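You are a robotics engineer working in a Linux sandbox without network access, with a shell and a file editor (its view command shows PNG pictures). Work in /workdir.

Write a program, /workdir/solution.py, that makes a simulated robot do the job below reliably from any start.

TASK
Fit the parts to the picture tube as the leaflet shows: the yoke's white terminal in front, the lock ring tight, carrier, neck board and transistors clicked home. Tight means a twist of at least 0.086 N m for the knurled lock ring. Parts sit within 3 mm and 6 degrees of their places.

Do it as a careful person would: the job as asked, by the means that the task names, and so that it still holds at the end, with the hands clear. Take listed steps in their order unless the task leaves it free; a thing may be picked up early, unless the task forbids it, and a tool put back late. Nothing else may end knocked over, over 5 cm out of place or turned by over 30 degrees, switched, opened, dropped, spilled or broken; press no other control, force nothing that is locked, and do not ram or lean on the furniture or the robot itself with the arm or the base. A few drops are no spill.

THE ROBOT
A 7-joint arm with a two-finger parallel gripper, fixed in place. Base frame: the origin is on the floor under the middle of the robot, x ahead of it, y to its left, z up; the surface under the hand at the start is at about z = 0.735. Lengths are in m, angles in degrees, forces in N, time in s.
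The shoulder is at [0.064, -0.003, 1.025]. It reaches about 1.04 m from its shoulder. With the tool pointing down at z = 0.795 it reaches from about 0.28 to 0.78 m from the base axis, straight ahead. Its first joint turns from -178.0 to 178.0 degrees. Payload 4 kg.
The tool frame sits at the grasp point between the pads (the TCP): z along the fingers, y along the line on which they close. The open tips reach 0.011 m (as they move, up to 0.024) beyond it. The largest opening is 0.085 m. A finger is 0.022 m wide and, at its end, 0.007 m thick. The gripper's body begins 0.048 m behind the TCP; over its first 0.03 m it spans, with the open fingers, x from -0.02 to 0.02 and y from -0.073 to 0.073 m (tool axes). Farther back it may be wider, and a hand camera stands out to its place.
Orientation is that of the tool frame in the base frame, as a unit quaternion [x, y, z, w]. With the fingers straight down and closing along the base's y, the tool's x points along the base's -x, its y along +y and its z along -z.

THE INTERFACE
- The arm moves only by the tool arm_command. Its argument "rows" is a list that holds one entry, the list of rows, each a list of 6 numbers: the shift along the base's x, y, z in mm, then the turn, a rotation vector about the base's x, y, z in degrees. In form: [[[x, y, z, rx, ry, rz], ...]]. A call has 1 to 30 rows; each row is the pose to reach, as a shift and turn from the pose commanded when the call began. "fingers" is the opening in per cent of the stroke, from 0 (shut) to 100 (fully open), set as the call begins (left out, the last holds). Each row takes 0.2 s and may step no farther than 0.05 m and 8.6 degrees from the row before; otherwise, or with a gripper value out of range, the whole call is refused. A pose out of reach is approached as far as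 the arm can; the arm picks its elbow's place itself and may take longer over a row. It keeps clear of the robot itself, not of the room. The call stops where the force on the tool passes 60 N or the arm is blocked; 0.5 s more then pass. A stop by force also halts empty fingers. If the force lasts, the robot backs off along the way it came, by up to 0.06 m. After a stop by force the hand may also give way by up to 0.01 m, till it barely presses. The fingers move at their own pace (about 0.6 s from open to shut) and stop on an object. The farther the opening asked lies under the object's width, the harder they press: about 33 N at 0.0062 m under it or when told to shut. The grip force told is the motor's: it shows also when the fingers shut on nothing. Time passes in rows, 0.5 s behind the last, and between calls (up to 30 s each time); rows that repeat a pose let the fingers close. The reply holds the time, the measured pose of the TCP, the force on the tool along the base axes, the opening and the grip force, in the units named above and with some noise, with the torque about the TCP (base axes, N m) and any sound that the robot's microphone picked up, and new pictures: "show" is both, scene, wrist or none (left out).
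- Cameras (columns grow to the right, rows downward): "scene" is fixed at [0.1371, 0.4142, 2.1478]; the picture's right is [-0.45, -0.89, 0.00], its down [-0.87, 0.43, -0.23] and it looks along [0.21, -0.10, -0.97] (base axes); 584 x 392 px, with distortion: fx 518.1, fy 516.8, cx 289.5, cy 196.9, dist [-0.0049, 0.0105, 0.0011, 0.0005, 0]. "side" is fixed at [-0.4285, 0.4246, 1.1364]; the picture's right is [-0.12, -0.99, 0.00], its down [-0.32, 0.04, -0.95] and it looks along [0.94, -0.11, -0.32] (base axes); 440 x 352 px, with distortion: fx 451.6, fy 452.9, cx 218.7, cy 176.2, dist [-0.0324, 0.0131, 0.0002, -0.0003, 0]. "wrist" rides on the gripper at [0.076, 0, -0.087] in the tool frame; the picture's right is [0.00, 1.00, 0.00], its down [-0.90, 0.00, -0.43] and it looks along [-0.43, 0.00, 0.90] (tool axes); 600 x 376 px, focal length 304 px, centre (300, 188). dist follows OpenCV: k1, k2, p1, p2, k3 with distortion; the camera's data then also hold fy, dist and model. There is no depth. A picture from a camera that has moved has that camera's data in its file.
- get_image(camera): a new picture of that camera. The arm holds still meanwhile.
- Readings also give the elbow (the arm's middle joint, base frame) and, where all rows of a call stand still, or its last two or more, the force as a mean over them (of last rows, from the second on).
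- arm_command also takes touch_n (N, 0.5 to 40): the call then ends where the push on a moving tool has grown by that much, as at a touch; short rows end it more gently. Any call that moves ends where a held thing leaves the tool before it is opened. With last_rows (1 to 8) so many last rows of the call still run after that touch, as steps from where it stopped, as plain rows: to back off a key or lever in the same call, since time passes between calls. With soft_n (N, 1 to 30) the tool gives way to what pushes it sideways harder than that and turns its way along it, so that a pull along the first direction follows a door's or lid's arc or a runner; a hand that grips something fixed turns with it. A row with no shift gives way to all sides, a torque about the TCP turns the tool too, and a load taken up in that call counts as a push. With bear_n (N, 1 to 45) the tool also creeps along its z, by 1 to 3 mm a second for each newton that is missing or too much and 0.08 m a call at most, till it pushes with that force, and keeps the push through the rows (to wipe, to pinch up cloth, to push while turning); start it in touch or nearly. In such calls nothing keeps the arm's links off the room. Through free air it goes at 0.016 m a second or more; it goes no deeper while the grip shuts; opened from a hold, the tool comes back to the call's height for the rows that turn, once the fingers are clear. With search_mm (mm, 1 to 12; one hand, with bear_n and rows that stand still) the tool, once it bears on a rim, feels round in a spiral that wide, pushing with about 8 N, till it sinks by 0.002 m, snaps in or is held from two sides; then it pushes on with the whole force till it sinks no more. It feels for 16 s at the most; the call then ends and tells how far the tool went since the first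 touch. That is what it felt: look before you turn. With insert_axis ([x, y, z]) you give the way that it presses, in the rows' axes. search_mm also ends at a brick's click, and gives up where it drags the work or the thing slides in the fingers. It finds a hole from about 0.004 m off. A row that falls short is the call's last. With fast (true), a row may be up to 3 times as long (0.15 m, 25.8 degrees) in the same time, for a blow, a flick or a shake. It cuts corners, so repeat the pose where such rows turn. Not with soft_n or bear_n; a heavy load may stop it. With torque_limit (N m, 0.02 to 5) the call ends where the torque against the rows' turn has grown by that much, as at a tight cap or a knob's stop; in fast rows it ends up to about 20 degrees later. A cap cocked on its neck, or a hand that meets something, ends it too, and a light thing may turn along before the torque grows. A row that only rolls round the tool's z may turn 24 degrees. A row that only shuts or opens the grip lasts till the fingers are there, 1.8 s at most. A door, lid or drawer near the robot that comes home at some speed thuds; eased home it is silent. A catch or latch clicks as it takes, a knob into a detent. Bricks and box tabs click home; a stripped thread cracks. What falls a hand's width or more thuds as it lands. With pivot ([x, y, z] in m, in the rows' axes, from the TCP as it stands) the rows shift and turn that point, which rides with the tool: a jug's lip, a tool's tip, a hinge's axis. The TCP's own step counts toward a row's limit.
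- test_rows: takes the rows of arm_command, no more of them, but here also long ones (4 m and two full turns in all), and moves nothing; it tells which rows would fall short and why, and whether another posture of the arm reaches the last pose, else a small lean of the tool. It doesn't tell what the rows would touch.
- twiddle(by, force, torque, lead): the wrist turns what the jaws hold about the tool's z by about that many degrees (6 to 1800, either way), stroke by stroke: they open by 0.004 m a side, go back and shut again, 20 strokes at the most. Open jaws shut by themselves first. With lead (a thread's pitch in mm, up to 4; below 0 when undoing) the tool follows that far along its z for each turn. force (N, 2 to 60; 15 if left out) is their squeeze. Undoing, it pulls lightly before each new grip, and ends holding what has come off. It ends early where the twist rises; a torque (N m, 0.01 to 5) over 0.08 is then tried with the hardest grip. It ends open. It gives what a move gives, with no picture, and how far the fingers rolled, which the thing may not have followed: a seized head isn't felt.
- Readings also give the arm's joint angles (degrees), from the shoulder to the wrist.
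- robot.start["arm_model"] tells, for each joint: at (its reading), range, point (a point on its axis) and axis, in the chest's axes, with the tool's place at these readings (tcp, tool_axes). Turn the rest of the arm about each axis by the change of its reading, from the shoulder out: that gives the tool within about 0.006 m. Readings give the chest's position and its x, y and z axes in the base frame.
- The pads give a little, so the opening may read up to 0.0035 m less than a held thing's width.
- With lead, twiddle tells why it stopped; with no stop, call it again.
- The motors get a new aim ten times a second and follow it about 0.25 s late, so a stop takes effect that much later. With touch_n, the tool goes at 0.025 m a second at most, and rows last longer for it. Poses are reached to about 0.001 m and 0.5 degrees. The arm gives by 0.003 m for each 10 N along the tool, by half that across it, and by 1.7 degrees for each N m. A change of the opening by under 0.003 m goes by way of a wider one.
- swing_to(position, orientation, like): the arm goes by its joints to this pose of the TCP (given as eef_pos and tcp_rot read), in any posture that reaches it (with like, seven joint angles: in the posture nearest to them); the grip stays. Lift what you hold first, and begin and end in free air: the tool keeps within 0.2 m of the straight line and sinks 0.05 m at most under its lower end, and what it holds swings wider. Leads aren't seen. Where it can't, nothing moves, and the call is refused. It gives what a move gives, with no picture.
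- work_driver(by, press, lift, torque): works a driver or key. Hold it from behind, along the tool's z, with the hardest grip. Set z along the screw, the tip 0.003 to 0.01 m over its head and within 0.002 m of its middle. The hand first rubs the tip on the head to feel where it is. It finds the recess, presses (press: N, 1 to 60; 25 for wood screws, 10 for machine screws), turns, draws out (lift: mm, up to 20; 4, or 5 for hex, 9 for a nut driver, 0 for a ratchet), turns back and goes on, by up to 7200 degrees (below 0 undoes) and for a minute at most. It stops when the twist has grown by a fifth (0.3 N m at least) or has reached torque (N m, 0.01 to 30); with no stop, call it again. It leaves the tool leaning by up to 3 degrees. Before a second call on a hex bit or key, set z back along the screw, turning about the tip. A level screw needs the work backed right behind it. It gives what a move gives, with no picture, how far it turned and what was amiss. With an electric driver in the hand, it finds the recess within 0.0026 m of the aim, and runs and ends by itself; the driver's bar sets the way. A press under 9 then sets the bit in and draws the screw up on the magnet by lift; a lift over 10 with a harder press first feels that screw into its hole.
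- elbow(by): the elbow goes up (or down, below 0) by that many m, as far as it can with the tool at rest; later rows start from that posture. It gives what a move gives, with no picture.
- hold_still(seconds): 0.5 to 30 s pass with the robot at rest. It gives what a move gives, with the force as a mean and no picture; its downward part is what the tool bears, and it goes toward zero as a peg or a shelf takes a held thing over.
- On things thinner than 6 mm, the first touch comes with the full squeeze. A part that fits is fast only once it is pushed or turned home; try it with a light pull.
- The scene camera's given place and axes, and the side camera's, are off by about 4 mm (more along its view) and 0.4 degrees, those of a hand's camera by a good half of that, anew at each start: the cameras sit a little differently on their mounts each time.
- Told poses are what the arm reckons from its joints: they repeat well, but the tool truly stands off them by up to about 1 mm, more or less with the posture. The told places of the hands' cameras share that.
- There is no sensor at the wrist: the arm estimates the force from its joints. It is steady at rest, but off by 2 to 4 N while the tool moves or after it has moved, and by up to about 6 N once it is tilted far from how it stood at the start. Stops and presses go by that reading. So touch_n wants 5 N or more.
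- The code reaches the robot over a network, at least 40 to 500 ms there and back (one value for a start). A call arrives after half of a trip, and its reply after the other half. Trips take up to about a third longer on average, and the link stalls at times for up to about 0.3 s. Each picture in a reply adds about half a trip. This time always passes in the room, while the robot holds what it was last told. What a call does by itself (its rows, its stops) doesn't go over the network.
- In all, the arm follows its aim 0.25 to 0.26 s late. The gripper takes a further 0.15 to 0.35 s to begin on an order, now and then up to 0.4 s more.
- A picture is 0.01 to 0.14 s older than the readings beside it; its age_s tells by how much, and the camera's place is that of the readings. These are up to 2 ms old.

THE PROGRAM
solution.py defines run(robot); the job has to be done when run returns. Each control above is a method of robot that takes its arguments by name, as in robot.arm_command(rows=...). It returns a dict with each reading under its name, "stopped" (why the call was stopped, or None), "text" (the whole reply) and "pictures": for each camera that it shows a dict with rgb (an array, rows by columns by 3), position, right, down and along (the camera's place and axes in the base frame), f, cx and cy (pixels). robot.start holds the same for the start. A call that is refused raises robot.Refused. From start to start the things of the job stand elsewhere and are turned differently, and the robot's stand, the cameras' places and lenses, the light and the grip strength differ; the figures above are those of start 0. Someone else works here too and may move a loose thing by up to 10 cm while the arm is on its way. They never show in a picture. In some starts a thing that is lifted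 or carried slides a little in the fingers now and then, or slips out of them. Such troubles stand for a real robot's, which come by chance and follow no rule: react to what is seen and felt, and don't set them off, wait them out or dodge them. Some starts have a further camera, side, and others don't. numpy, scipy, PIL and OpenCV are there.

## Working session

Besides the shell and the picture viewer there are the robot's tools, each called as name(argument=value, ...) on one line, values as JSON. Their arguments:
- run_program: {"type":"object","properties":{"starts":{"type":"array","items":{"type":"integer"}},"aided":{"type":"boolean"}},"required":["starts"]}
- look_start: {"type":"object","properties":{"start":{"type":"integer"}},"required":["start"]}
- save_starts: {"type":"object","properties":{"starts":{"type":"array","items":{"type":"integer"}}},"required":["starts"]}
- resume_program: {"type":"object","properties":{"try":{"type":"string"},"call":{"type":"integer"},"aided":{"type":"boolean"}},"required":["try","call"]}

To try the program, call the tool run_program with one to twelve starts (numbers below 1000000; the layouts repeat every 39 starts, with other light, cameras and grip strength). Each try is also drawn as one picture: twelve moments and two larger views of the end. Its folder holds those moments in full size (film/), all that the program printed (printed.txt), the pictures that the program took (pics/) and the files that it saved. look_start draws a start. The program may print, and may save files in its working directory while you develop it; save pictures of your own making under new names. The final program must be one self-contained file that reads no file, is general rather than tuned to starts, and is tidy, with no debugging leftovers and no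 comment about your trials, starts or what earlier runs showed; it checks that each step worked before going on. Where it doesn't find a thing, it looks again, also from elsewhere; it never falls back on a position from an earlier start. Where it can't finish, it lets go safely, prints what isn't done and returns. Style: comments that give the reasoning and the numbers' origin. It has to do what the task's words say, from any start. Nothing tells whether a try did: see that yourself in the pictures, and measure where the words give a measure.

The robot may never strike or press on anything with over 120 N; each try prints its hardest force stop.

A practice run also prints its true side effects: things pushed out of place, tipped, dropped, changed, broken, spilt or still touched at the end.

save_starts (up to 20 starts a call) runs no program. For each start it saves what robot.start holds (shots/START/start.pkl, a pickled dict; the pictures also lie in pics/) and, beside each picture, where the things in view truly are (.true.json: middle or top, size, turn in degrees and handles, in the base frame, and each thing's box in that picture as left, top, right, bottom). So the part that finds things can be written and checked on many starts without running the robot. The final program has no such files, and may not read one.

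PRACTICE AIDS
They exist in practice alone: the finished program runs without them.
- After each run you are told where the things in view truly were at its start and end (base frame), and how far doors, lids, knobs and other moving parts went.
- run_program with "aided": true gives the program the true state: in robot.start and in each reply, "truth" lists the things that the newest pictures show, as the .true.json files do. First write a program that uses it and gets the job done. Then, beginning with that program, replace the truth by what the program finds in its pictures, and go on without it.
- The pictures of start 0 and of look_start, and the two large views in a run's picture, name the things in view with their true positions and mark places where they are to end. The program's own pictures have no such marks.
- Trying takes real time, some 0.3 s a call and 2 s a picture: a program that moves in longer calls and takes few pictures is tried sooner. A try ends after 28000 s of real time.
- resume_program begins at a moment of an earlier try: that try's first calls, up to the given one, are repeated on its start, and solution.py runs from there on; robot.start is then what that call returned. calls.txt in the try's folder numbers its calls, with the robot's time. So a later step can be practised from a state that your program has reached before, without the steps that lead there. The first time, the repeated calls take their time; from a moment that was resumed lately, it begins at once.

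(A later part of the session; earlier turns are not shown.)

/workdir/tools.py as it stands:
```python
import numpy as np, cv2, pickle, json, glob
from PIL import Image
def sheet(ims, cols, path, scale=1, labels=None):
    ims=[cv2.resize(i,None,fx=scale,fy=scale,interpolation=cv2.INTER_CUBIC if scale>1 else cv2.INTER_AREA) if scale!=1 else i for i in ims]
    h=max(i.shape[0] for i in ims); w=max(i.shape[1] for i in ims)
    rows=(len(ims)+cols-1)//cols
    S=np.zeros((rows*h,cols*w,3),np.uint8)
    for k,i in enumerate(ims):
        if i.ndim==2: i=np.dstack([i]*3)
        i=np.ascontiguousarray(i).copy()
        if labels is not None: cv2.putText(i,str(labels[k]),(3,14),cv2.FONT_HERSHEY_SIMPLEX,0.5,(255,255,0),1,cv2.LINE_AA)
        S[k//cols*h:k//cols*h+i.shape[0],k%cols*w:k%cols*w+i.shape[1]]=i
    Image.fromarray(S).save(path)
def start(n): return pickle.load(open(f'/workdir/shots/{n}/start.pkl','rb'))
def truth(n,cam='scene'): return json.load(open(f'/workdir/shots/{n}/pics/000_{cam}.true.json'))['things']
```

View /workdir/tmp/sc0.png

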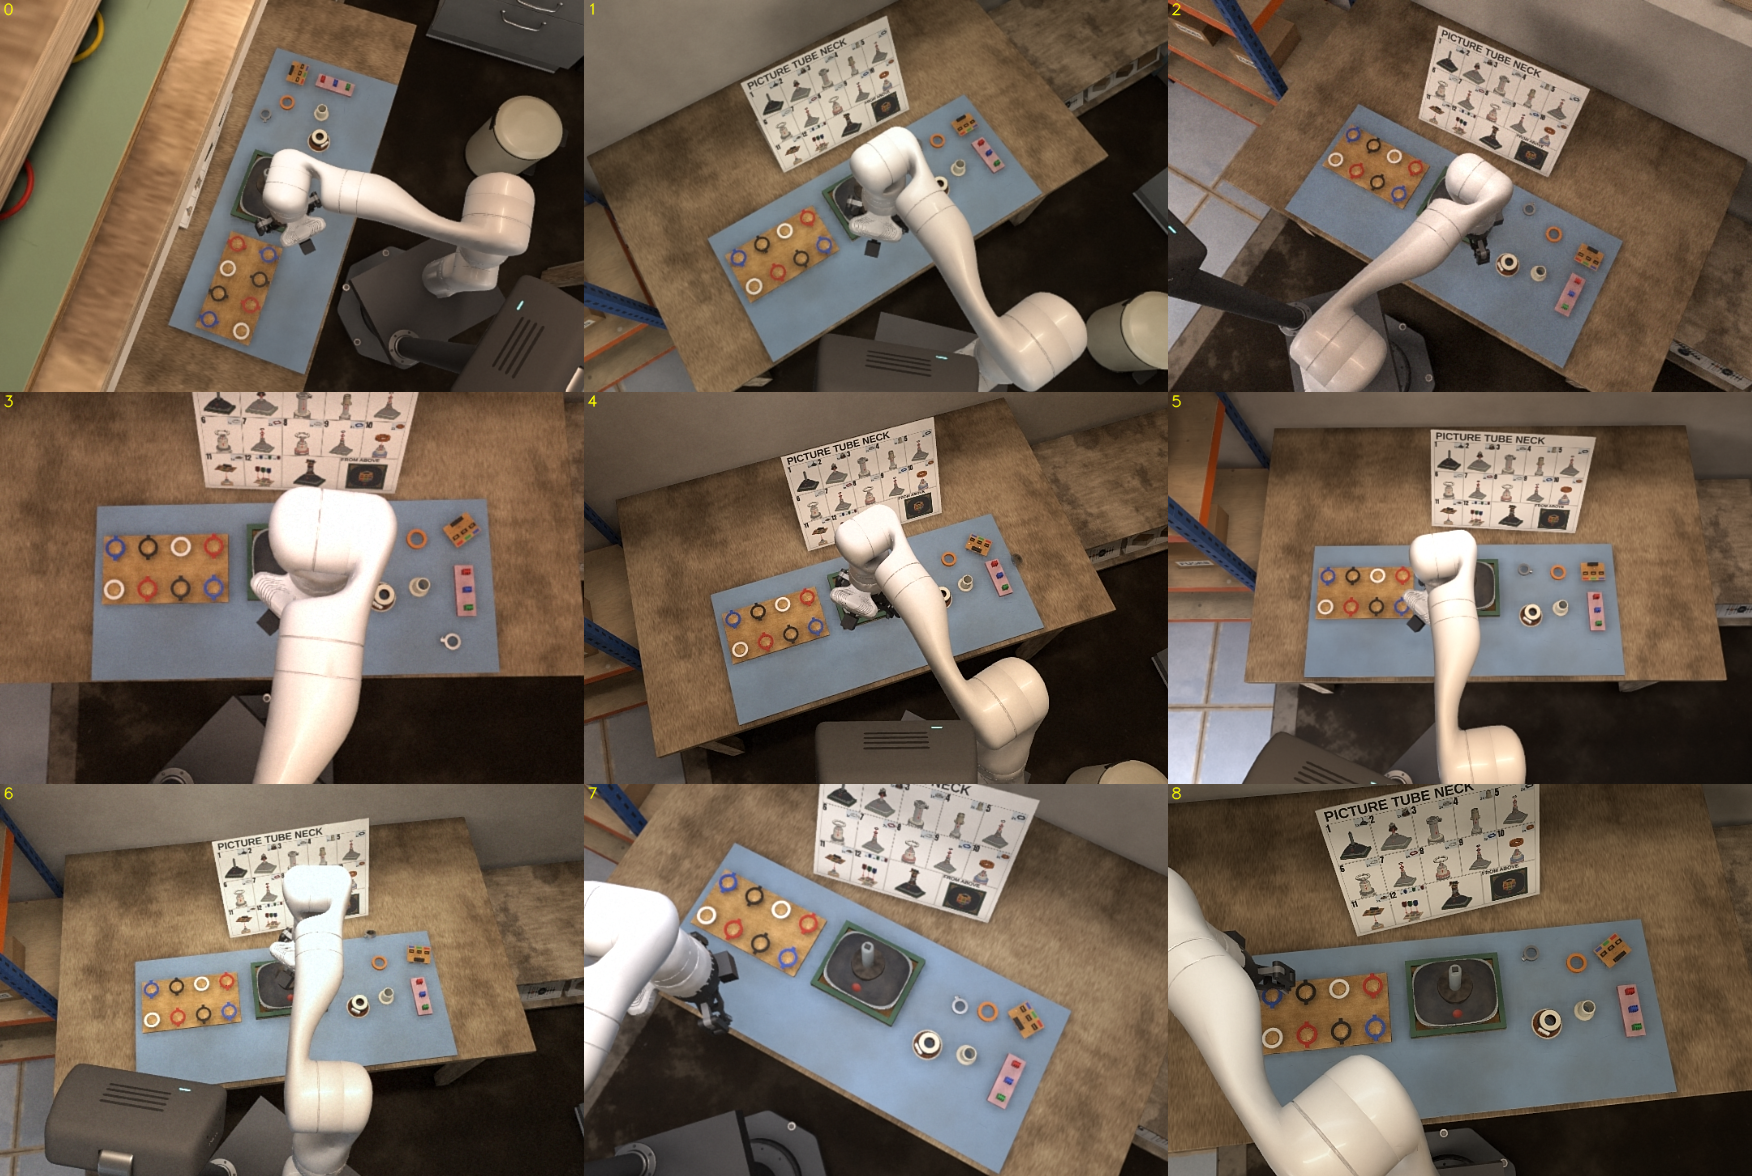

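View /workdir/tmp/si0.png

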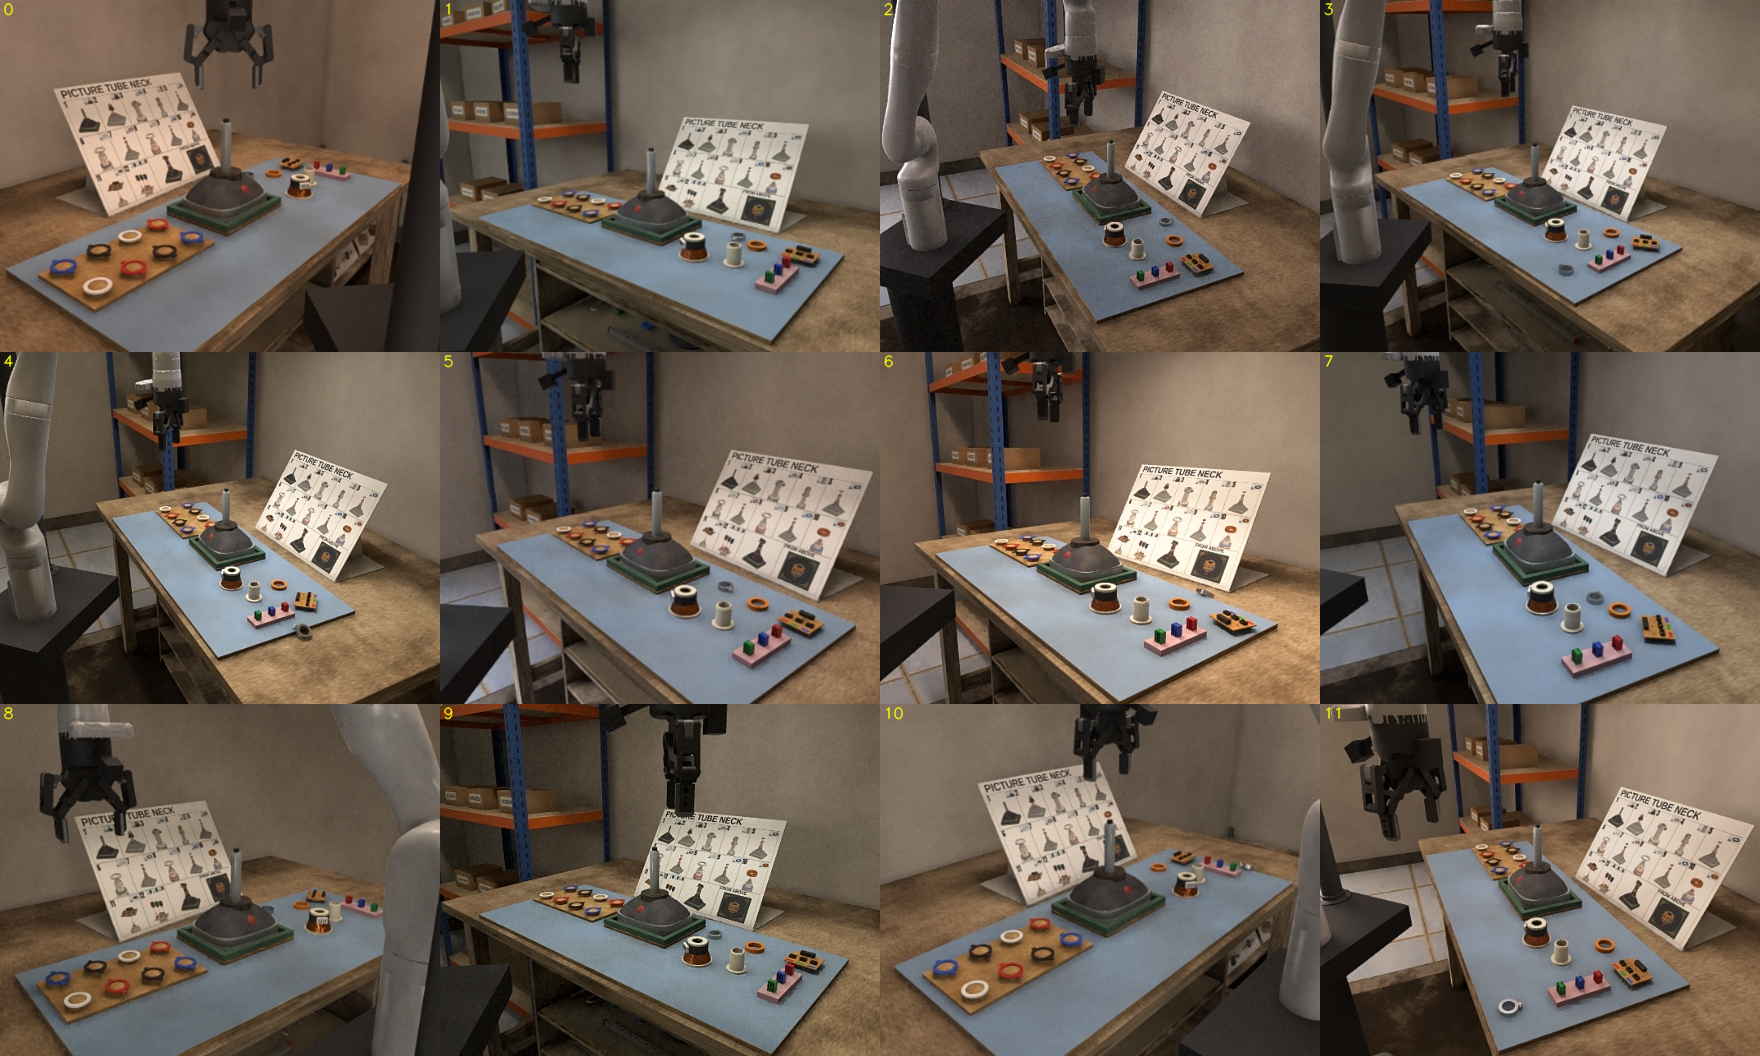

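```bash
cd /workdir; python3 -c "
from tools import *
import collections
D=collections.defaultdict(list)
for n in range(39):
    T={}
    for c in ('scene','side','wrist'):
        for x in truth(n,c):
            T[(x['name'],tuple(x['centre']))]=x
    T=list(T.values())
    tb=[x for x in T if x['name']=='picture tube'][0]
    a=np.radians(tb['yaw']); R=np.array([[np.cos(a),np.sin(a)],[-np.sin(a),np.cos(a)]])
    for x in T:
        p=R@(np.array(x['centre'][:2])-tb['centre'][:2])*1000
        D[x['name']].append((n,int(round(p[0])),int(round(p[1])),x['centre'][2],(x['yaw']-tb['yaw']+180)%360-180,x['tilt'],x['size'],x['foot_top_z'], round(np.hypot(*x['centre'][:2]),3)))
for k,v in D.items():
    print(k,len(v))
    if 'magnet' in k or 'spacer' in k: v=v[:8]
    if k in('picture tube','ring carrier','knurled lock ring') or 'trans' in k: v=v[:8]
    for e in v: print('   ',e)
"
```

```text
picture tube 39
    (0, 0, 0, 0.848, 0.0, 0, [0.2, 0.166, 0.205], [0.746, 0.951], np.float64(0.564))
    (1, 0, 0, 0.848, 0.0, 0, [0.2, 0.166, 0.205], [0.746, 0.951], np.float64(0.558))
    (2, 0, 0, 0.848, 0.0, 0, [0.2, 0.166, 0.205], [0.746, 0.951], np.float64(0.561))
    (3, 0, 0, 0.848, 0.0, 0, [0.2, 0.166, 0.205], [0.746, 0.951], np.float64(0.559))
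    (4, 0, 0, 0.848, 0.0, 0, [0.2, 0.166, 0.205], [0.746, 0.951], np.float64(0.607))
    (5, 0, 0, 0.848, 0.0, 0, [0.2, 0.166, 0.205], [0.746, 0.951], np.float64(0.607))
    (6, 0, 0, 0.848, 0.0, 0, [0.2, 0.166, 0.205], [0.746, 0.951], np.float64(0.561))
    (7, 0, 0, 0.848, 0.0, 0, [0.2, 0.166, 0.205], [0.746, 0.951], np.float64(0.661))
deflection yoke 39
    (0, 186, -78, 0.769, -35.0, 0, [0.064, 0.061, 0.046], [0.746, 0.792], np.float64(0.561))
    (1, 185, -79, 0.769, -35.0, 0, [0.064, 0.061, 0.046], [0.746, 0.792], np.float64(0.548))
    (2, 186, -80, 0.769, -35.0, 0, [0.064, 0.061, 0.046], [0.746, 0.792], np.float64(0.541))
    (3, 186, -78, 0.769, -35.0, 0, [0.064, 0.061, 0.046], [0.746, 0.792], np.float64(0.548))
    (4, 185, -80, 0.769, -35.0, 0, [0.064, 0.061, 0.046], [0.746, 0.792], np.float64(0.549))
    (5, 186, -80, 0.769, -35.0, 0, [0.064, 0.061, 0.046], [0.746, 0.792], np.float64(0.564))
    (6, 186, -80, 0.769, -35.0, 0, [0.064, 0.061, 0.046], [0.746, 0.792], np.float64(0.541))
    (7, 185, -80, 0.769, -35.0, 0, [0.064, 0.061, 0.046], [0.746, 0.792], np.float64(0.631))
    (8, 185, -80, 0.769, -35.0, 0, [0.064, 0.061, 0.046], [0.746, 0.792], np.float64(0.497))
    (9, 185, -80, 0.769, -35.0, 0, [0.064, 0.061, 0.046], [0.746, 0.792], np.float64(0.586))
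    (10, 185, -80, 0.769, -35.0, 0, [0.064, 0.061, 0.046], [0.746, 0.792], np.float64(0.474))
    (11, 185, -80, 0.769, -35.0, 0, [0.064, 0.061, 0.046], [0.746, 0.792], np.float64(0.573))
    (12, 185, -79, 0.769, -35.0, 0, [0.064, 0.061, 0.046], [0.746, 0.792], np.float64(0.566))
    (13, 185, -81, 0.769, -35.0, 0, [0.064, 0.061, 0.046], [0.746, 0.792], np.float64(0.609))
    (14, 185, -79, 0.769, -35.0, 0, [0.064, 0.061, 0.046], [0.746, 0.792], np.float64(0.652))
    (15, 184, -81, 0.769, -35.0, 0, [0.064, 0.061, 0.046], [0.746, 0.792], np.float64(0.638))
    (16, 185, -79, 0.769, -35.0, 0, [0.064, 0.061, 0.046], [0.746, 0.792], np.float64(0.653))
    (17, 184, -81, 0.769, -35.0, 0, [0.064, 0.061, 0.046], [0.746, 0.792], np.float64(0.635))
    (18, 185, -79, 0.769, -35.0, 0, [0.064, 0.061, 0.046], [0.746, 0.792], np.float64(0.639))
    (19, 185, -79, 0.769, -35.0, 0, [0.064, 0.061, 0.046], [0.746, 0.792], np.float64(0.648))
    (20, 185, -81, 0.769, -35.0, 0, [0.064, 0.061, 0.046], [0.746, 0.792], np.float64(0.532))
    (21, 185, -81, 0.769, -35.0, 0, [0.064, 0.061, 0.046], [0.746, 0.792], np.float64(0.609))
    (22, 185, -81, 0.769, -35.0, 0, [0.064, 0.061, 0.046], [0.746, 0.792], np.float64(0.612))
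    (23, 185, -80, 0.769, -35.0, 0, [0.064, 0.061, 0.046], [0.746, 0.792], np.float64(0.497))
    (24, 185, -80, 0.769, -35.0, 0, [0.064, 0.061, 0.046], [0.746, 0.792], np.float64(0.566))
    (25, 185, -81, 0.769, -35.0, 0, [0.064, 0.061, 0.046], [0.746, 0.792], np.float64(0.519))
    (26, 185, -80, 0.769, -35.0, 0, [0.064, 0.061, 0.046], [0.746, 0.792], np.float64(0.474))
    (27, 185, -80, 0.769, -35.0, 0, [0.064, 0.061, 0.046], [0.746, 0.792], np.float64(0.631))
    (28, 185, -79, 0.769, -35.0, 0, [0.064, 0.061, 0.046], [0.746, 0.792], np.float64(0.642))
    (29, 185, -79, 0.769, -35.0, 0, [0.064, 0.061, 0.046], [0.746, 0.792], np.float64(0.502))
    (30, 186, -78, 0.769, -35.0, 0, [0.064, 0.061, 0.046], [0.746, 0.792], np.float64(0.613))
    (31, 185, -80, 0.769, -35.0, 0, [0.064, 0.061, 0.046], [0.746, 0.792], np.float64(0.474))
    (32, 185, -80, 0.769, -35.0, 0, [0.064, 0.061, 0.046], [0.746, 0.792], np.float64(0.627))
    (33, 184, -82, 0.769, -35.0, 0, [0.064, 0.061, 0.046], [0.746, 0.792], np.float64(0.58))
    (34, 185, -80, 0.769, -35.0, 0, [0.064, 0.061, 0.046], [0.746, 0.792], np.float64(0.566))
    (35, 185, -79, 0.769, -35.0, 0, [0.064, 0.061, 0.046], [0.746, 0.792], np.float64(0.566))
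    (36, 185, -81, 0.769, -35.0, 0, [0.064, 0.061, 0.046], [0.746, 0.792], np.float64(0.594))
    (37, 185, -80, 0.769, -35.0, 0, [0.064, 0.061, 0.046], [0.746, 0.792], np.float64(0.612))
    (38, 185, -81, 0.769, -35.0, 0, [0.064, 0.061, 0.046], [0.746, 0.792], np.float64(0.585))
yoke clamp 39
    (0, 209, 93, 0.751, -162.0, 0, [0.042, 0.032, 0.01], [0.746, 0.756], np.float64(0.721))
    (1, 210, 66, 0.751, -87.0, 0, [0.042, 0.032, 0.01], [0.746, 0.756], np.float64(0.687))
    (2, 165, 91, 0.751, 93.0, 0, [0.042, 0.032, 0.01], [0.746, 0.756], np.float64(0.689))
    (3, 329, -175, 0.751, 171.0, 0, [0.042, 0.032, 0.01], [0.746, 0.756], np.float64(0.565))
    (4, 437, -34, 0.748, -134.0, 26, [0.042, 0.032, 0.01], [0.732, 0.764], np.float64(0.703))
    (5, 176, 54, 0.751, -13.0, 0, [0.042, 0.032, 0.01], [0.746, 0.756], np.float64(0.688))
    (6, 257, 140, 0.749, -149.0, 32, [0.042, 0.032, 0.01], [0.731, 0.766], np.float64(0.77))
    (7, 208, 30, 0.751, 133.0, 0, [0.042, 0.032, 0.01], [0.746, 0.756], np.float64(0.741))
    (8, 171, 75, 0.751, -146.0, 0, [0.042, 0.032, 0.01], [0.746, 0.756], np.float64(0.63))
    (9, 148, 50, 0.751, 98.0, 0, [0.042, 0.032, 0.01], [0.746, 0.756], np.float64(0.693))
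    (10, 433, -114, 0.75, 128.0, 35, [0.042, 0.032, 0.01], [0.731, 0.769], np.float64(0.6))
    (11, 357, -200, 0.751, 90.0, 0, [0.042, 0.032, 0.01], [0.746, 0.756], np.float64(0.576))
    (12, 397, -165, 0.751, 152.0, 0, [0.042, 0.032, 0.01], [0.746, 0.756], np.float64(0.607))
    (13, 144, 96, 0.751, 96.0, 0, [0.042, 0.032, 0.01], [0.746, 0.756], np.float64(0.751))
    (14, 199, 92, 0.751, -124.0, 0, [0.042, 0.032, 0.01], [0.746, 0.756], np.float64(0.812))
    (15, 491, 51, 0.74, 94.0, 0, [0.042, 0.032, 0.01], [0.735, 0.745], np.float64(0.917))
    (16, 442, -80, 0.747, 8.0, 22, [0.042, 0.032, 0.01], [0.733, 0.76], np.float64(0.805))
    (17, 166, 88, 0.751, 142.0, 0, [0.042, 0.032, 0.01], [0.746, 0.756], np.float64(0.784))
    (18, 144, 71, 0.751, 63.0, 0, [0.042, 0.032, 0.01], [0.746, 0.756], np.float64(0.761))
    (19, 366, 113, 0.751, -135.0, 0, [0.042, 0.032, 0.01], [0.746, 0.756], np.float64(0.905))
    (20, 157, 72, 0.751, -91.0, 0, [0.042, 0.032, 0.01], [0.746, 0.756], np.float64(0.661))
    (21, 426, -14, 0.751, 164.0, 0, [0.042, 0.032, 0.01], [0.746, 0.756], np.float64(0.806))
    (22, 199, 86, 0.751, -107.0, 0, [0.042, 0.032, 0.01], [0.746, 0.756], np.float64(0.775))
    (23, 270, 134, 0.751, 130.0, 0, [0.042, 0.032, 0.01], [0.746, 0.756], np.float64(0.726))
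    (24, 180, 86, 0.751, -156.0, 0, [0.042, 0.032, 0.01], [0.746, 0.756], np.float64(0.71))
    (25, 379, 117, 0.751, -20.0, 0, [0.042, 0.032, 0.01], [0.746, 0.756], np.float64(0.784))
    (26, 184, 81, 0.751, 72.0, 0, [0.042, 0.032, 0.01], [0.746, 0.756], np.float64(0.622))
    (27, -1, -130, 0.751, -81.0, 0, [0.042, 0.032, 0.01], [0.746, 0.756], np.float64(0.531))
    (28, 441, -22, 0.747, -38.0, 24, [0.042, 0.032, 0.01], [0.731, 0.762], np.float64(0.833))
    (29, 465, 59, 0.74, -148.0, 0, [0.042, 0.032, 0.01], [0.735, 0.745], np.float64(0.753))
    (30, 340, 114, 0.751, 132.0, 0, [0.042, 0.032, 0.01], [0.746, 0.756], np.float64(0.858))
    (31, 366, -162, 0.751, 148.0, 0, [0.042, 0.032, 0.01], [0.746, 0.756], np.float64(0.518))
    (32, 288, 126, 0.751, 177.0, 0, [0.042, 0.032, 0.01], [0.746, 0.756], np.float64(0.858))
    (33, 331, 113, 0.751, -14.0, 0, [0.042, 0.032, 0.01], [0.746, 0.756], np.float64(0.824))
    (34, 440, -44, 0.746, -48.0, 27, [0.042, 0.032, 0.01], [0.73, 0.763], np.float64(0.76))
    (35, 423, 107, 0.751, -102.0, 0, [0.042, 0.032, 0.01], [0.746, 0.756], np.float64(0.84))
    (36, 383, 115, 0.751, 97.0, 0, [0.042, 0.032, 0.01], [0.746, 0.756], np.float64(0.87))
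    (37, 163, 57, 0.751, 6.0, 0, [0.042, 0.032, 0.01], [0.746, 0.756], np.float64(0.737))
    (38, 381, -168, 0.751, 14.0, 0, [0.042, 0.032, 0.01], [0.746, 0.756], np.float64(0.63))
black magnet ring 78
    (0, -310, 33, 0.765, 0.0, 0, [0.042, 0.055, 0.003], [0.764, 0.767], np.float64(0.617))
    (0, -239, -57, 0.765, 0.0, 0, [0.042, 0.055, 0.003], [0.764, 0.767], np.float64(0.511))
    (1, -310, 34, 0.765, 0.0, 0, [0.042, 0.055, 0.003], [0.764, 0.767], np.float64(0.622))
    (1, -240, -56, 0.765, 0.0, 0, [0.042, 0.055, 0.003], [0.764, 0.767], np.float64(0.515))
    (2, -309, 35, 0.765, 0.0, 0, [0.042, 0.055, 0.003], [0.764, 0.767], np.float64(0.639))
    (2, -239, -55, 0.765, 0.0, 0, [0.042, 0.055, 0.003], [0.764, 0.767], np.float64(0.53))
    (3, -310, 33, 0.765, 0.0, 0, [0.042, 0.055, 0.003], [0.764, 0.767], np.float64(0.623))
    (3, -239, -57, 0.765, 0.0, 0, [0.042, 0.055, 0.003], [0.764, 0.767], np.float64(0.515))
white spacer ring 78
    (0, -379, -58, 0.765, 0.0, 0, [0.042, 0.04, 0.003], [0.764, 0.767], np.float64(0.562))
    (0, -240, 33, 0.765, 0.0, 0, [0.042, 0.04, 0.003], [0.764, 0.767], np.float64(0.599))
    (1, -380, -56, 0.765, 0.0, 0, [0.042, 0.04, 0.003], [0.764, 0.767], np.float64(0.571))
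    (1, -240, 35, 0.765, 0.0, 0, [0.042, 0.04, 0.003], [0.764, 0.767], np.float64(0.602))
    (2, -379, -55, 0.765, 0.0, 0, [0.042, 0.04, 0.003], [0.764, 0.767], np.float64(0.59))
    (2, -240, 35, 0.765, 0.0, 0, [0.042, 0.04, 0.003], [0.764, 0.767], np.float64(0.616))
    (3, -380, -57, 0.765, 0.0, 0, [0.042, 0.04, 0.003], [0.764, 0.767], np.float64(0.571))
    (3, -240, 33, 0.765, 0.0, 0, [0.042, 0.04, 0.003], [0.764, 0.767], np.float64(0.602))
red magnet ring 78
    (0, -170, 34, 0.765, 0.0, 0, [0.042, 0.055, 0.003], [0.764, 0.767], np.float64(0.589))
    (0, -309, -57, 0.765, 0.0, 0, [0.042, 0.055, 0.003], [0.764, 0.767], np.float64(0.533))
    (1, -170, 35, 0.765, 0.0, 0, [0.042, 0.055, 0.003], [0.764, 0.767], np.float64(0.59))
    (1, -310, -57, 0.765, 0.0, 0, [0.042, 0.055, 0.003], [0.764, 0.767], np.float64(0.538))
    (2, -169, 35, 0.765, 0.0, 0, [0.042, 0.055, 0.003], [0.764, 0.767], np.float64(0.6))
    (2, -310, -55, 0.765, 0.0, 0, [0.042, 0.055, 0.003], [0.764, 0.767], np.float64(0.557))
    (3, -170, 34, 0.765, 0.0, 0, [0.042, 0.055, 0.003], [0.764, 0.767], np.float64(0.59))
    (3, -309, -57, 0.765, 0.0, 0, [0.042, 0.055, 0.003], [0.764, 0.767], np.float64(0.539))
blue magnet ring 78
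    (0, -169, -56, 0.765, 0.0, 0, [0.042, 0.055, 0.003], [0.764, 0.767], np.float64(0.499))
    (0, -380, 33, 0.765, 0.0, 0, [0.042, 0.055, 0.003], [0.764, 0.767], np.float64(0.643))
    (1, -170, -55, 0.765, 0.0, 0, [0.042, 0.055, 0.003], [0.764, 0.767], np.float64(0.501))
    (1, -380, 34, 0.765, 0.0, 0, [0.042, 0.055, 0.003], [0.764, 0.767], np.float64(0.65))
    (2, -170, -55, 0.765, 0.0, 0, [0.042, 0.055, 0.003], [0.764, 0.767], np.float64(0.512))
    (2, -380, 35, 0.765, 0.0, 0, [0.042, 0.055, 0.003], [0.764, 0.767], np.float64(0.668))
    (3, -169, -56, 0.765, 0.0, 0, [0.042, 0.055, 0.003], [0.764, 0.767], np.float64(0.501))
    (3, -380, 33, 0.765, 0.0, 0, [0.042, 0.055, 0.003], [0.764, 0.767], np.float64(0.65))
ring carrier 39
    (0, 268, -58, 0.767, 0.0, 0, [0.042, 0.04, 0.042], [0.746, 0.788], np.float64(0.625))
    (1, 268, -59, 0.767, 0.0, 0, [0.042, 0.04, 0.042], [0.746, 0.788], np.float64(0.611))
    (2, 268, -60, 0.767, 0.0, 0, [0.042, 0.04, 0.042], [0.746, 0.788], np.float64(0.601))
    (3, 269, -58, 0.767, 0.0, 0, [0.042, 0.04, 0.042], [0.746, 0.788], np.float64(0.611))
    (4, 268, -60, 0.767, 0.0, 0, [0.042, 0.04, 0.042], [0.746, 0.788], np.float64(0.596))
    (5, 269, -59, 0.767, 0.0, 0, [0.042, 0.04, 0.042], [0.746, 0.788], np.float64(0.616))
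    (6, 268, -60, 0.767, 0.0, 0, [0.042, 0.04, 0.042], [0.746, 0.788], np.float64(0.601))
    (7, 268, -60, 0.767, 0.0, 0, [0.042, 0.04, 0.042], [0.746, 0.788], np.float64(0.686))
knurled lock ring 39
    (0, 268, 47, 0.751, 0.0, 0, [0.042, 0.04, 0.01], [0.746, 0.756], np.float64(0.71))
    (1, 268, 46, 0.751, 0.0, 0, [0.042, 0.04, 0.01], [0.746, 0.756], np.float64(0.698))
    (2, 257, 56, 0.751, 46.0, 0, [0.042, 0.04, 0.01], [0.746, 0.756], np.float64(0.694))
    (3, 268, 47, 0.751, 0.0, 0, [0.042, 0.04, 0.01], [0.746, 0.756], np.float64(0.699))
    (4, 250, 28, 0.751, 179.0, 0, [0.042, 0.04, 0.01], [0.746, 0.756], np.float64(0.672))
    (5, 269, 45, 0.751, 0.0, 0, [0.042, 0.04, 0.01], [0.746, 0.756], np.float64(0.711))
    (6, 269, 45, 0.751, 0.0, 0, [0.042, 0.04, 0.01], [0.746, 0.756], np.float64(0.691))
    (7, 268, 45, 0.751, 0.0, 0, [0.042, 0.04, 0.01], [0.746, 0.756], np.float64(0.779))
neck board 39
    (0, 365, 48, 0.757, 0.0, 0, [0.066, 0.052, 0.021], [0.746, 0.767], np.float64(0.767))
    (1, 365, 47, 0.757, 0.0, 0, [0.066, 0.052, 0.021], [0.746, 0.767], np.float64(0.753))
    (2, 366, 45, 0.757, 0.0, 0, [0.066, 0.052, 0.021], [0.746, 0.767], np.float64(0.742))
    (3, 366, 66, 0.757, 35.0, 0, [0.066, 0.052, 0.021], [0.746, 0.767], np.float64(0.768))
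    (4, 349, 43, 0.757, 137.0, 0, [0.066, 0.052, 0.021], [0.746, 0.767], np.float64(0.724))
    (5, 366, 46, 0.757, 0.0, 0, [0.066, 0.052, 0.021], [0.746, 0.767], np.float64(0.755))
    (6, 385, 56, 0.757, 166.0, 0, [0.066, 0.052, 0.021], [0.746, 0.767], np.float64(0.763))
    (7, 347, 67, 0.757, 147.0, 0, [0.066, 0.052, 0.021], [0.746, 0.767], np.float64(0.836))
    (8, 349, 64, 0.757, -147.0, 0, [0.066, 0.052, 0.021], [0.746, 0.767], np.float64(0.708))
    (9, 365, 45, 0.757, 0.0, 0, [0.066, 0.052, 0.021], [0.746, 0.767], np.float64(0.784))
    (10, 365, 45, 0.757, 0.0, 0, [0.066, 0.052, 0.021], [0.746, 0.767], np.float64(0.673))
    (11, 365, 45, 0.757, 0.0, 0, [0.066, 0.052, 0.021], [0.746, 0.767], np.float64(0.771))
    (12, 365, 45, 0.757, 0.0, 0, [0.066, 0.052, 0.021], [0.746, 0.767], np.float64(0.757))
    (13, 366, 45, 0.757, 0.0, 0, [0.066, 0.052, 0.021], [0.746, 0.767], np.float64(0.813))
    (14, 365, 47, 0.757, 0.0, 0, [0.066, 0.052, 0.021], [0.746, 0.767], np.float64(0.855))
    (15, 365, 42, 0.757, 0.0, 0, [0.066, 0.052, 0.021], [0.746, 0.767], np.float64(0.835))
    (16, 365, 45, 0.757, 0.0, 0, [0.066, 0.052, 0.021], [0.746, 0.767], np.float64(0.853))
    (17, 373, 44, 0.757, 129.0, 0, [0.066, 0.052, 0.021], [0.746, 0.767], np.float64(0.84))
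    (18, 379, 59, 0.757, 24.0, 0, [0.066, 0.052, 0.021], [0.746, 0.767], np.float64(0.858))
    (19, 365, 45, 0.757, 0.0, 0, [0.066, 0.052, 0.021], [0.746, 0.767], np.float64(0.848))
    (20, 378, 64, 0.757, 110.0, 0, [0.066, 0.052, 0.021], [0.746, 0.767], np.float64(0.759))
    (21, 366, 45, 0.757, 0.0, 0, [0.066, 0.052, 0.021], [0.746, 0.767], np.float64(0.813))
    (22, 366, 45, 0.757, 0.0, 0, [0.066, 0.052, 0.021], [0.746, 0.767], np.float64(0.801))
    (23, 367, 58, 0.757, 11.0, 0, [0.066, 0.052, 0.021], [0.746, 0.767], np.float64(0.714))
    (24, 365, 45, 0.757, 0.0, 0, [0.066, 0.052, 0.021], [0.746, 0.767], np.float64(0.773))
    (25, 366, 45, 0.757, 0.0, 0, [0.066, 0.052, 0.021], [0.746, 0.767], np.float64(0.715))
    (26, 383, 58, 0.757, 143.0, 0, [0.066, 0.052, 0.021], [0.746, 0.767], np.float64(0.694))
    (27, 365, 45, 0.757, 0.0, 0, [0.066, 0.052, 0.021], [0.746, 0.767], np.float64(0.826))
    (28, 365, 47, 0.757, 0.0, 0, [0.066, 0.052, 0.021], [0.746, 0.767], np.float64(0.842))
    (29, 365, 45, 0.757, 0.0, 0, [0.066, 0.052, 0.021], [0.746, 0.767], np.float64(0.688))
    (30, 365, 48, 0.757, 0.0, 0, [0.066, 0.052, 0.021], [0.746, 0.767], np.float64(0.819))
    (31, 365, 45, 0.757, 0.0, 0, [0.066, 0.052, 0.021], [0.746, 0.767], np.float64(0.673))
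    (32, 365, 44, 0.757, 0.0, 0, [0.066, 0.052, 0.021], [0.746, 0.767], np.float64(0.824))
    (33, 366, 42, 0.757, 0.0, 0, [0.066, 0.052, 0.021], [0.746, 0.767], np.float64(0.79))
    (34, 365, 45, 0.757, 0.0, 0, [0.066, 0.052, 0.021], [0.746, 0.767], np.float64(0.773))
    (35, 365, 45, 0.757, 0.0, 0, [0.066, 0.052, 0.021], [0.746, 0.767], np.float64(0.757))
    (36, 366, 45, 0.757, 0.0, 0, [0.066, 0.052, 0.021], [0.746, 0.767], np.float64(0.805))
    (37, 365, 45, 0.757, 0.0, 0, [0.066, 0.052, 0.021], [0.746, 0.767], np.float64(0.801))
    (38, 366, 45, 0.757, 0.0, 0, [0.066, 0.052, 0.021], [0.746, 0.767], np.float64(0.784))
red gun transistor 39
    (0, 365, -29, 0.765, 0.0, 0, [0.014, 0.012, 0.026], [0.752, 0.778], np.float64(0.709))
    (1, 366, -30, 0.765, 0.0, 0, [0.014, 0.012, 0.026], [0.752, 0.778], np.float64(0.694))
    (2, 366, -32, 0.765, 0.0, 0, [0.014, 0.012, 0.026], [0.752, 0.778], np.float64(0.682))
    (3, 365, -30, 0.765, 0.0, 0, [0.014, 0.012, 0.026], [0.752, 0.778], np.float64(0.693))
    (4, 364, -32, 0.765, 0.0, 0, [0.014, 0.012, 0.026], [0.752, 0.778], np.float64(0.665))
    (5, 366, -32, 0.765, 0.0, 0, [0.014, 0.012, 0.026], [0.752, 0.778], np.float64(0.689))
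    (6, 366, -32, 0.765, 0.0, 0, [0.014, 0.012, 0.026], [0.752, 0.778], np.float64(0.682))
    (7, 366, -32, 0.765, 0.0, 0, [0.014, 0.012, 0.026], [0.752, 0.778], np.float64(0.762))
green gun transistor 39
    (0, 366, -105, 0.765, 0.0, 0, [0.014, 0.012, 0.026], [0.752, 0.778], np.float64(0.656))
    (1, 366, -107, 0.765, 0.0, 0, [0.014, 0.012, 0.026], [0.752, 0.778], np.float64(0.639))
    (2, 366, -108, 0.765, 0.0, 0, [0.014, 0.012, 0.026], [0.752, 0.778], np.float64(0.625))
    (3, 366, -105, 0.765, 0.0, 0, [0.014, 0.012, 0.026], [0.752, 0.778], np.float64(0.639))
    (4, 365, -107, 0.765, 0.0, 0, [0.014, 0.012, 0.026], [0.752, 0.778], np.float64(0.601))
    (5, 366, -107, 0.765, 0.0, 0, [0.014, 0.012, 0.026], [0.752, 0.778], np.float64(0.628))
    (6, 366, -108, 0.765, 0.0, 0, [0.014, 0.012, 0.026], [0.752, 0.778], np.float64(0.625))
    (7, 365, -107, 0.765, 0.0, 0, [0.014, 0.012, 0.026], [0.752, 0.778], np.float64(0.701))
```

```bash
cd /workdir; python3 -c "
from tools import *
s=start(5)
sheet([s['pictures']['scene']['rgb']],1,'tmp/a.png',scale=3)
sheet([s['pictures']['side']['rgb']],1,'tmp/b.png',scale=3)
print(s['text'])
for n in range(39):
    s=start(n); print(n, s['joint angles'], {k:(v['rgb'].shape,v['f']) for k,v in s['pictures'].items()})
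"
```

```text
t: 0.0
eef_pos: [0.3096, 0.3393, 1.0793]
tcp_rot: [0.001, 1.0, 0.0, 0.0]
ft_force: [0.0, 0.0, 0.0]
ft_torque: [0.0, 0.0, 0.0]
width: 0.0851
finger_force: 0.0
joint angles: [53.6, 15.1, 0.2, 82.6, -0.1, 82.3, 126.5]
elbow: [0.1289, 0.0851, 1.4311]
chest position: [0.0001, 0.0, 1.0248]
chest axes: [[1.0, 0.0, 0.0], [0.0, 1.0, 0.0], [0.0, 0.0, 1.0]]
0 [49.5, 15.7, 0.1, 88.6, 0.0, 75.7, 130.7] {'scene': ((392, 584, 3), 518.1), 'wrist': ((376, 600, 3), 304.3), 'side': ((352, 440, 3), 451.6)}
1 [47.7, 2.7, -0.1, 91.2, 0.0, 86.1, 132.2] {'scene': ((392, 584, 3), 518.1), 'wrist': ((376, 600, 3), 304.3), 'side': ((352, 440, 3), 388.9)}
2 [1.6, 16.5, -34.6, 87.1, 9.5, 79.2, 143.2] {'scene': ((392, 584, 3), 518.1), 'wrist': ((376, 600, 3), 304.3), 'side': ((352, 440, 3), 451.6)}
3 [24.0, 13.7, -13.9, 78.1, 3.3, 88.6, 142.4] {'scene': ((392, 584, 3), 518.1), 'wrist': ((376, 600, 3), 304.3), 'side': ((352, 440, 3), 451.6)}
4 [62.4, 15.7, 2.5, 79.3, -0.7, 85.0, 120.1] {'scene': ((392, 584, 3), 518.1), 'wrist': ((376, 600, 3), 304.3), 'side': ((352, 440, 3), 451.6)}
5 [53.6, 15.1, 0.2, 82.6, -0.1, 82.3, 126.5] {'scene': ((392, 584, 3), 518.1), 'wrist': ((376, 600, 3), 304.3), 'side': ((352, 440, 3), 404.2)}
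6 [32.6, 13.4, -5.6, 77.1, 1.3, 89.6, 141.9] {'scene': ((392, 584, 3), 518.1), 'wrist': ((376, 600, 3), 304.3), 'side': ((352, 440, 3), 402.0)}
7 [59.7, 16.6, -2.9, 84.0, 0.9, 79.4, 117.4] {'scene': ((392, 584, 3), 497.7), 'wrist': ((376, 600, 3), 304.3), 'side': ((352, 440, 3), 402.5)}
8 [14.5, 28.3, -26.2, 75.8, 12.4, 78.6, 139.6] {'scene': ((392, 584, 3), 518.1), 'wrist': ((376, 600, 3), 304.3), 'side': ((352, 440, 3), 451.6)}
9 [19.4, 15.9, 35.8, 81.6, -9.3, 85.4, -163.9] {'scene': ((392, 584, 3), 518.1), 'wrist': ((376, 600, 3), 304.3), 'side': ((352, 440, 3), 401.2)}
10 [-37.2, 23.0, -62.4, 87.7, 20.5, 81.8, 153.7] {'scene': ((392, 584, 3), 518.1), 'wrist': ((376, 600, 3), 304.3), 'side': ((352, 440, 3), 451.6)}
11 [119.4, -40.8, 77.2, 95.8, 39.8, 93.8, 137.2] {'scene': ((392, 584, 3), 518.1), 'wrist': ((376, 600, 3), 304.3), 'side': ((352, 440, 3), 365.3)}
12 [0.1, 16.0, -33.1, 86.8, 8.8, 79.9, 146.3] {'scene': ((392, 584, 3), 386.5), 'wrist': ((376, 600, 3), 304.3), 'side': ((352, 440, 3), 357.0)}
13 [-24.2, 23.9, -64.3, 86.1, 21.6, 83.5, 139.6] {'scene': ((392, 584, 3), 407.0), 'wrist': ((376, 600, 3), 304.3), 'side': ((352, 440, 3), 411.9)}
14 [75.4, 6.0, -0.7, 88.7, 0.1, 85.2, 104.0] {'scene': ((392, 584, 3), 518.1), 'wrist': ((376, 600, 3), 304.3), 'side': ((352, 440, 3), 451.6)}
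15 [60.7, 4.0, -0.2, 90.1, 0.1, 85.9, 119.2] {'scene': ((392, 584, 3), 518.1), 'wrist': ((376, 600, 3), 304.3), 'side': ((352, 440, 3), 379.4)}
16 [5.6, 12.8, 22.3, 89.2, -5.0, 78.9, -162.8] {'scene': ((392, 584, 3), 465.5), 'wrist': ((376, 600, 3), 304.3), 'side': ((352, 440, 3), 379.3)}
17 [32.6, 22.5, -9.1, 70.0, 3.5, 87.8, 138.9] {'scene': ((392, 584, 3), 518.1), 'wrist': ((376, 600, 3), 304.3), 'side': ((352, 440, 3), 402.3)}
18 [15.6, 13.5, 31.4, 86.0, -7.0, 82.5, -164.0] {'scene': ((392, 584, 3), 429.5), 'wrist': ((376, 600, 3), 304.3), 'side': ((352, 440, 3), 451.6)}
19 [-32.7, 35.2, -60.6, 80.2, 30.3, 82.0, 152.6] {'scene': ((392, 584, 3), 518.1), 'wrist': ((376, 600, 3), 304.3), 'side': ((352, 440, 3), 420.2)}
20 [74.7, 5.8, -0.3, 86.8, 0.0, 87.4, 104.9] {'scene': ((392, 584, 3), 459.8), 'wrist': ((376, 600, 3), 304.3), 'side': ((352, 440, 3), 451.6)}
21 [-33.9, 22.0, -62.3, 83.4, 19.4, 86.2, 152.1] {'scene': ((392, 584, 3), 479.3), 'wrist': ((376, 600, 3), 304.3), 'side': ((352, 440, 3), 404.9)}
22 [-5.6, 29.4, -42.2, 66.6, 19.1, 90.8, 147.5] {'scene': ((392, 584, 3), 456.4), 'wrist': ((376, 600, 3), 304.3), 'side': ((352, 440, 3), 429.7)}
23 [-2.2, 17.5, -38.0, 96.0, 11.3, 70.4, 141.7] {'scene': ((392, 584, 3), 461.1), 'wrist': ((376, 600, 3), 304.3), 'side': ((352, 440, 3), 449.9)}
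24 [64.0, 16.7, -2.9, 80.1, 0.8, 83.2, 113.1] {'scene': ((392, 584, 3), 513.4), 'wrist': ((376, 600, 3), 304.3), 'side': ((352, 440, 3), 420.5)}
25 [58.3, 13.4, -2.9, 84.4, 0.7, 82.4, 118.7] {'scene': ((392, 584, 3), 518.1), 'wrist': ((376, 600, 3), 304.3), 'side': ((352, 440, 3), 451.6)}
26 [14.6, 16.9, 51.6, 90.7, -13.5, 78.9, -141.6] {'scene': ((392, 584, 3), 518.1), 'wrist': ((376, 600, 3), 304.3), 'side': ((352, 440, 3), 395.8)}
27 [26.2, 13.5, -11.5, 77.2, 2.7, 89.6, 142.6] {'scene': ((392, 584, 3), 466.9), 'wrist': ((376, 600, 3), 304.3), 'side': ((352, 440, 3), 425.9)}
28 [126.5, -44.8, 79.4, 91.1, 44.2, 96.8, 135.2] {'scene': ((392, 584, 3), 460.5), 'wrist': ((376, 600, 3), 304.3), 'side': ((352, 440, 3), 403.7)}
29 [-0.2, 18.5, -38.1, 91.6, 11.8, 74.0, 140.2] {'scene': ((392, 584, 3), 518.1), 'wrist': ((376, 600, 3), 304.3), 'side': ((352, 440, 3), 451.6)}
30 [-48.6, 32.1, -90.3, 88.7, 32.2, 91.3, 139.2] {'scene': ((392, 584, 3), 491.1), 'wrist': ((376, 600, 3), 304.3), 'side': ((352, 440, 3), 402.5)}
31 [-1.7, 12.6, 25.1, 84.3, -5.3, 84.3, -153.2] {'scene': ((392, 584, 3), 518.1), 'wrist': ((376, 600, 3), 304.3), 'side': ((352, 440, 3), 404.1)}
32 [74.7, 19.8, -2.7, 87.3, 1.0, 72.9, 102.5] {'scene': ((392, 584, 3), 464.6), 'wrist': ((376, 600, 3), 304.3), 'side': ((352, 440, 3), 390.6)}
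33 [-35.1, 25.4, -64.2, 91.7, 23.3, 77.6, 148.1] {'scene': ((392, 584, 3), 518.1), 'wrist': ((376, 600, 3), 304.3), 'side': ((352, 440, 3), 380.7)}
34 [66.5, 13.6, -1.4, 97.0, 0.3, 69.4, 112.1] {'scene': ((392, 584, 3), 394.0), 'wrist': ((376, 600, 3), 304.3), 'side': ((352, 440, 3), 451.6)}
35 [95.1, 16.5, 1.0, 78.6, -0.3, 84.8, 85.9] {'scene': ((392, 584, 3), 411.6), 'wrist': ((376, 600, 3), 304.3), 'side': ((352, 440, 3), 450.9)}
36 [57.7, 17.1, 0.2, 85.6, -0.2, 77.2, 122.5] {'scene': ((392, 584, 3), 504.5), 'wrist': ((376, 600, 3), 304.3), 'side': ((352, 440, 3), 411.5)}
37 [31.9, 13.5, -6.7, 79.7, 1.6, 86.8, 141.5] {'scene': ((392, 584, 3), 518.1), 'wrist': ((376, 600, 3), 304.3), 'side': ((352, 440, 3), 419.5)}
38 [58.6, 16.0, -1.9, 81.7, 0.5, 82.3, 119.5] {'scene': ((392, 584, 3), 518.1), 'wrist': ((376, 600, 3), 304.3), 'side': ((352, 440, 3), 451.6)}
```

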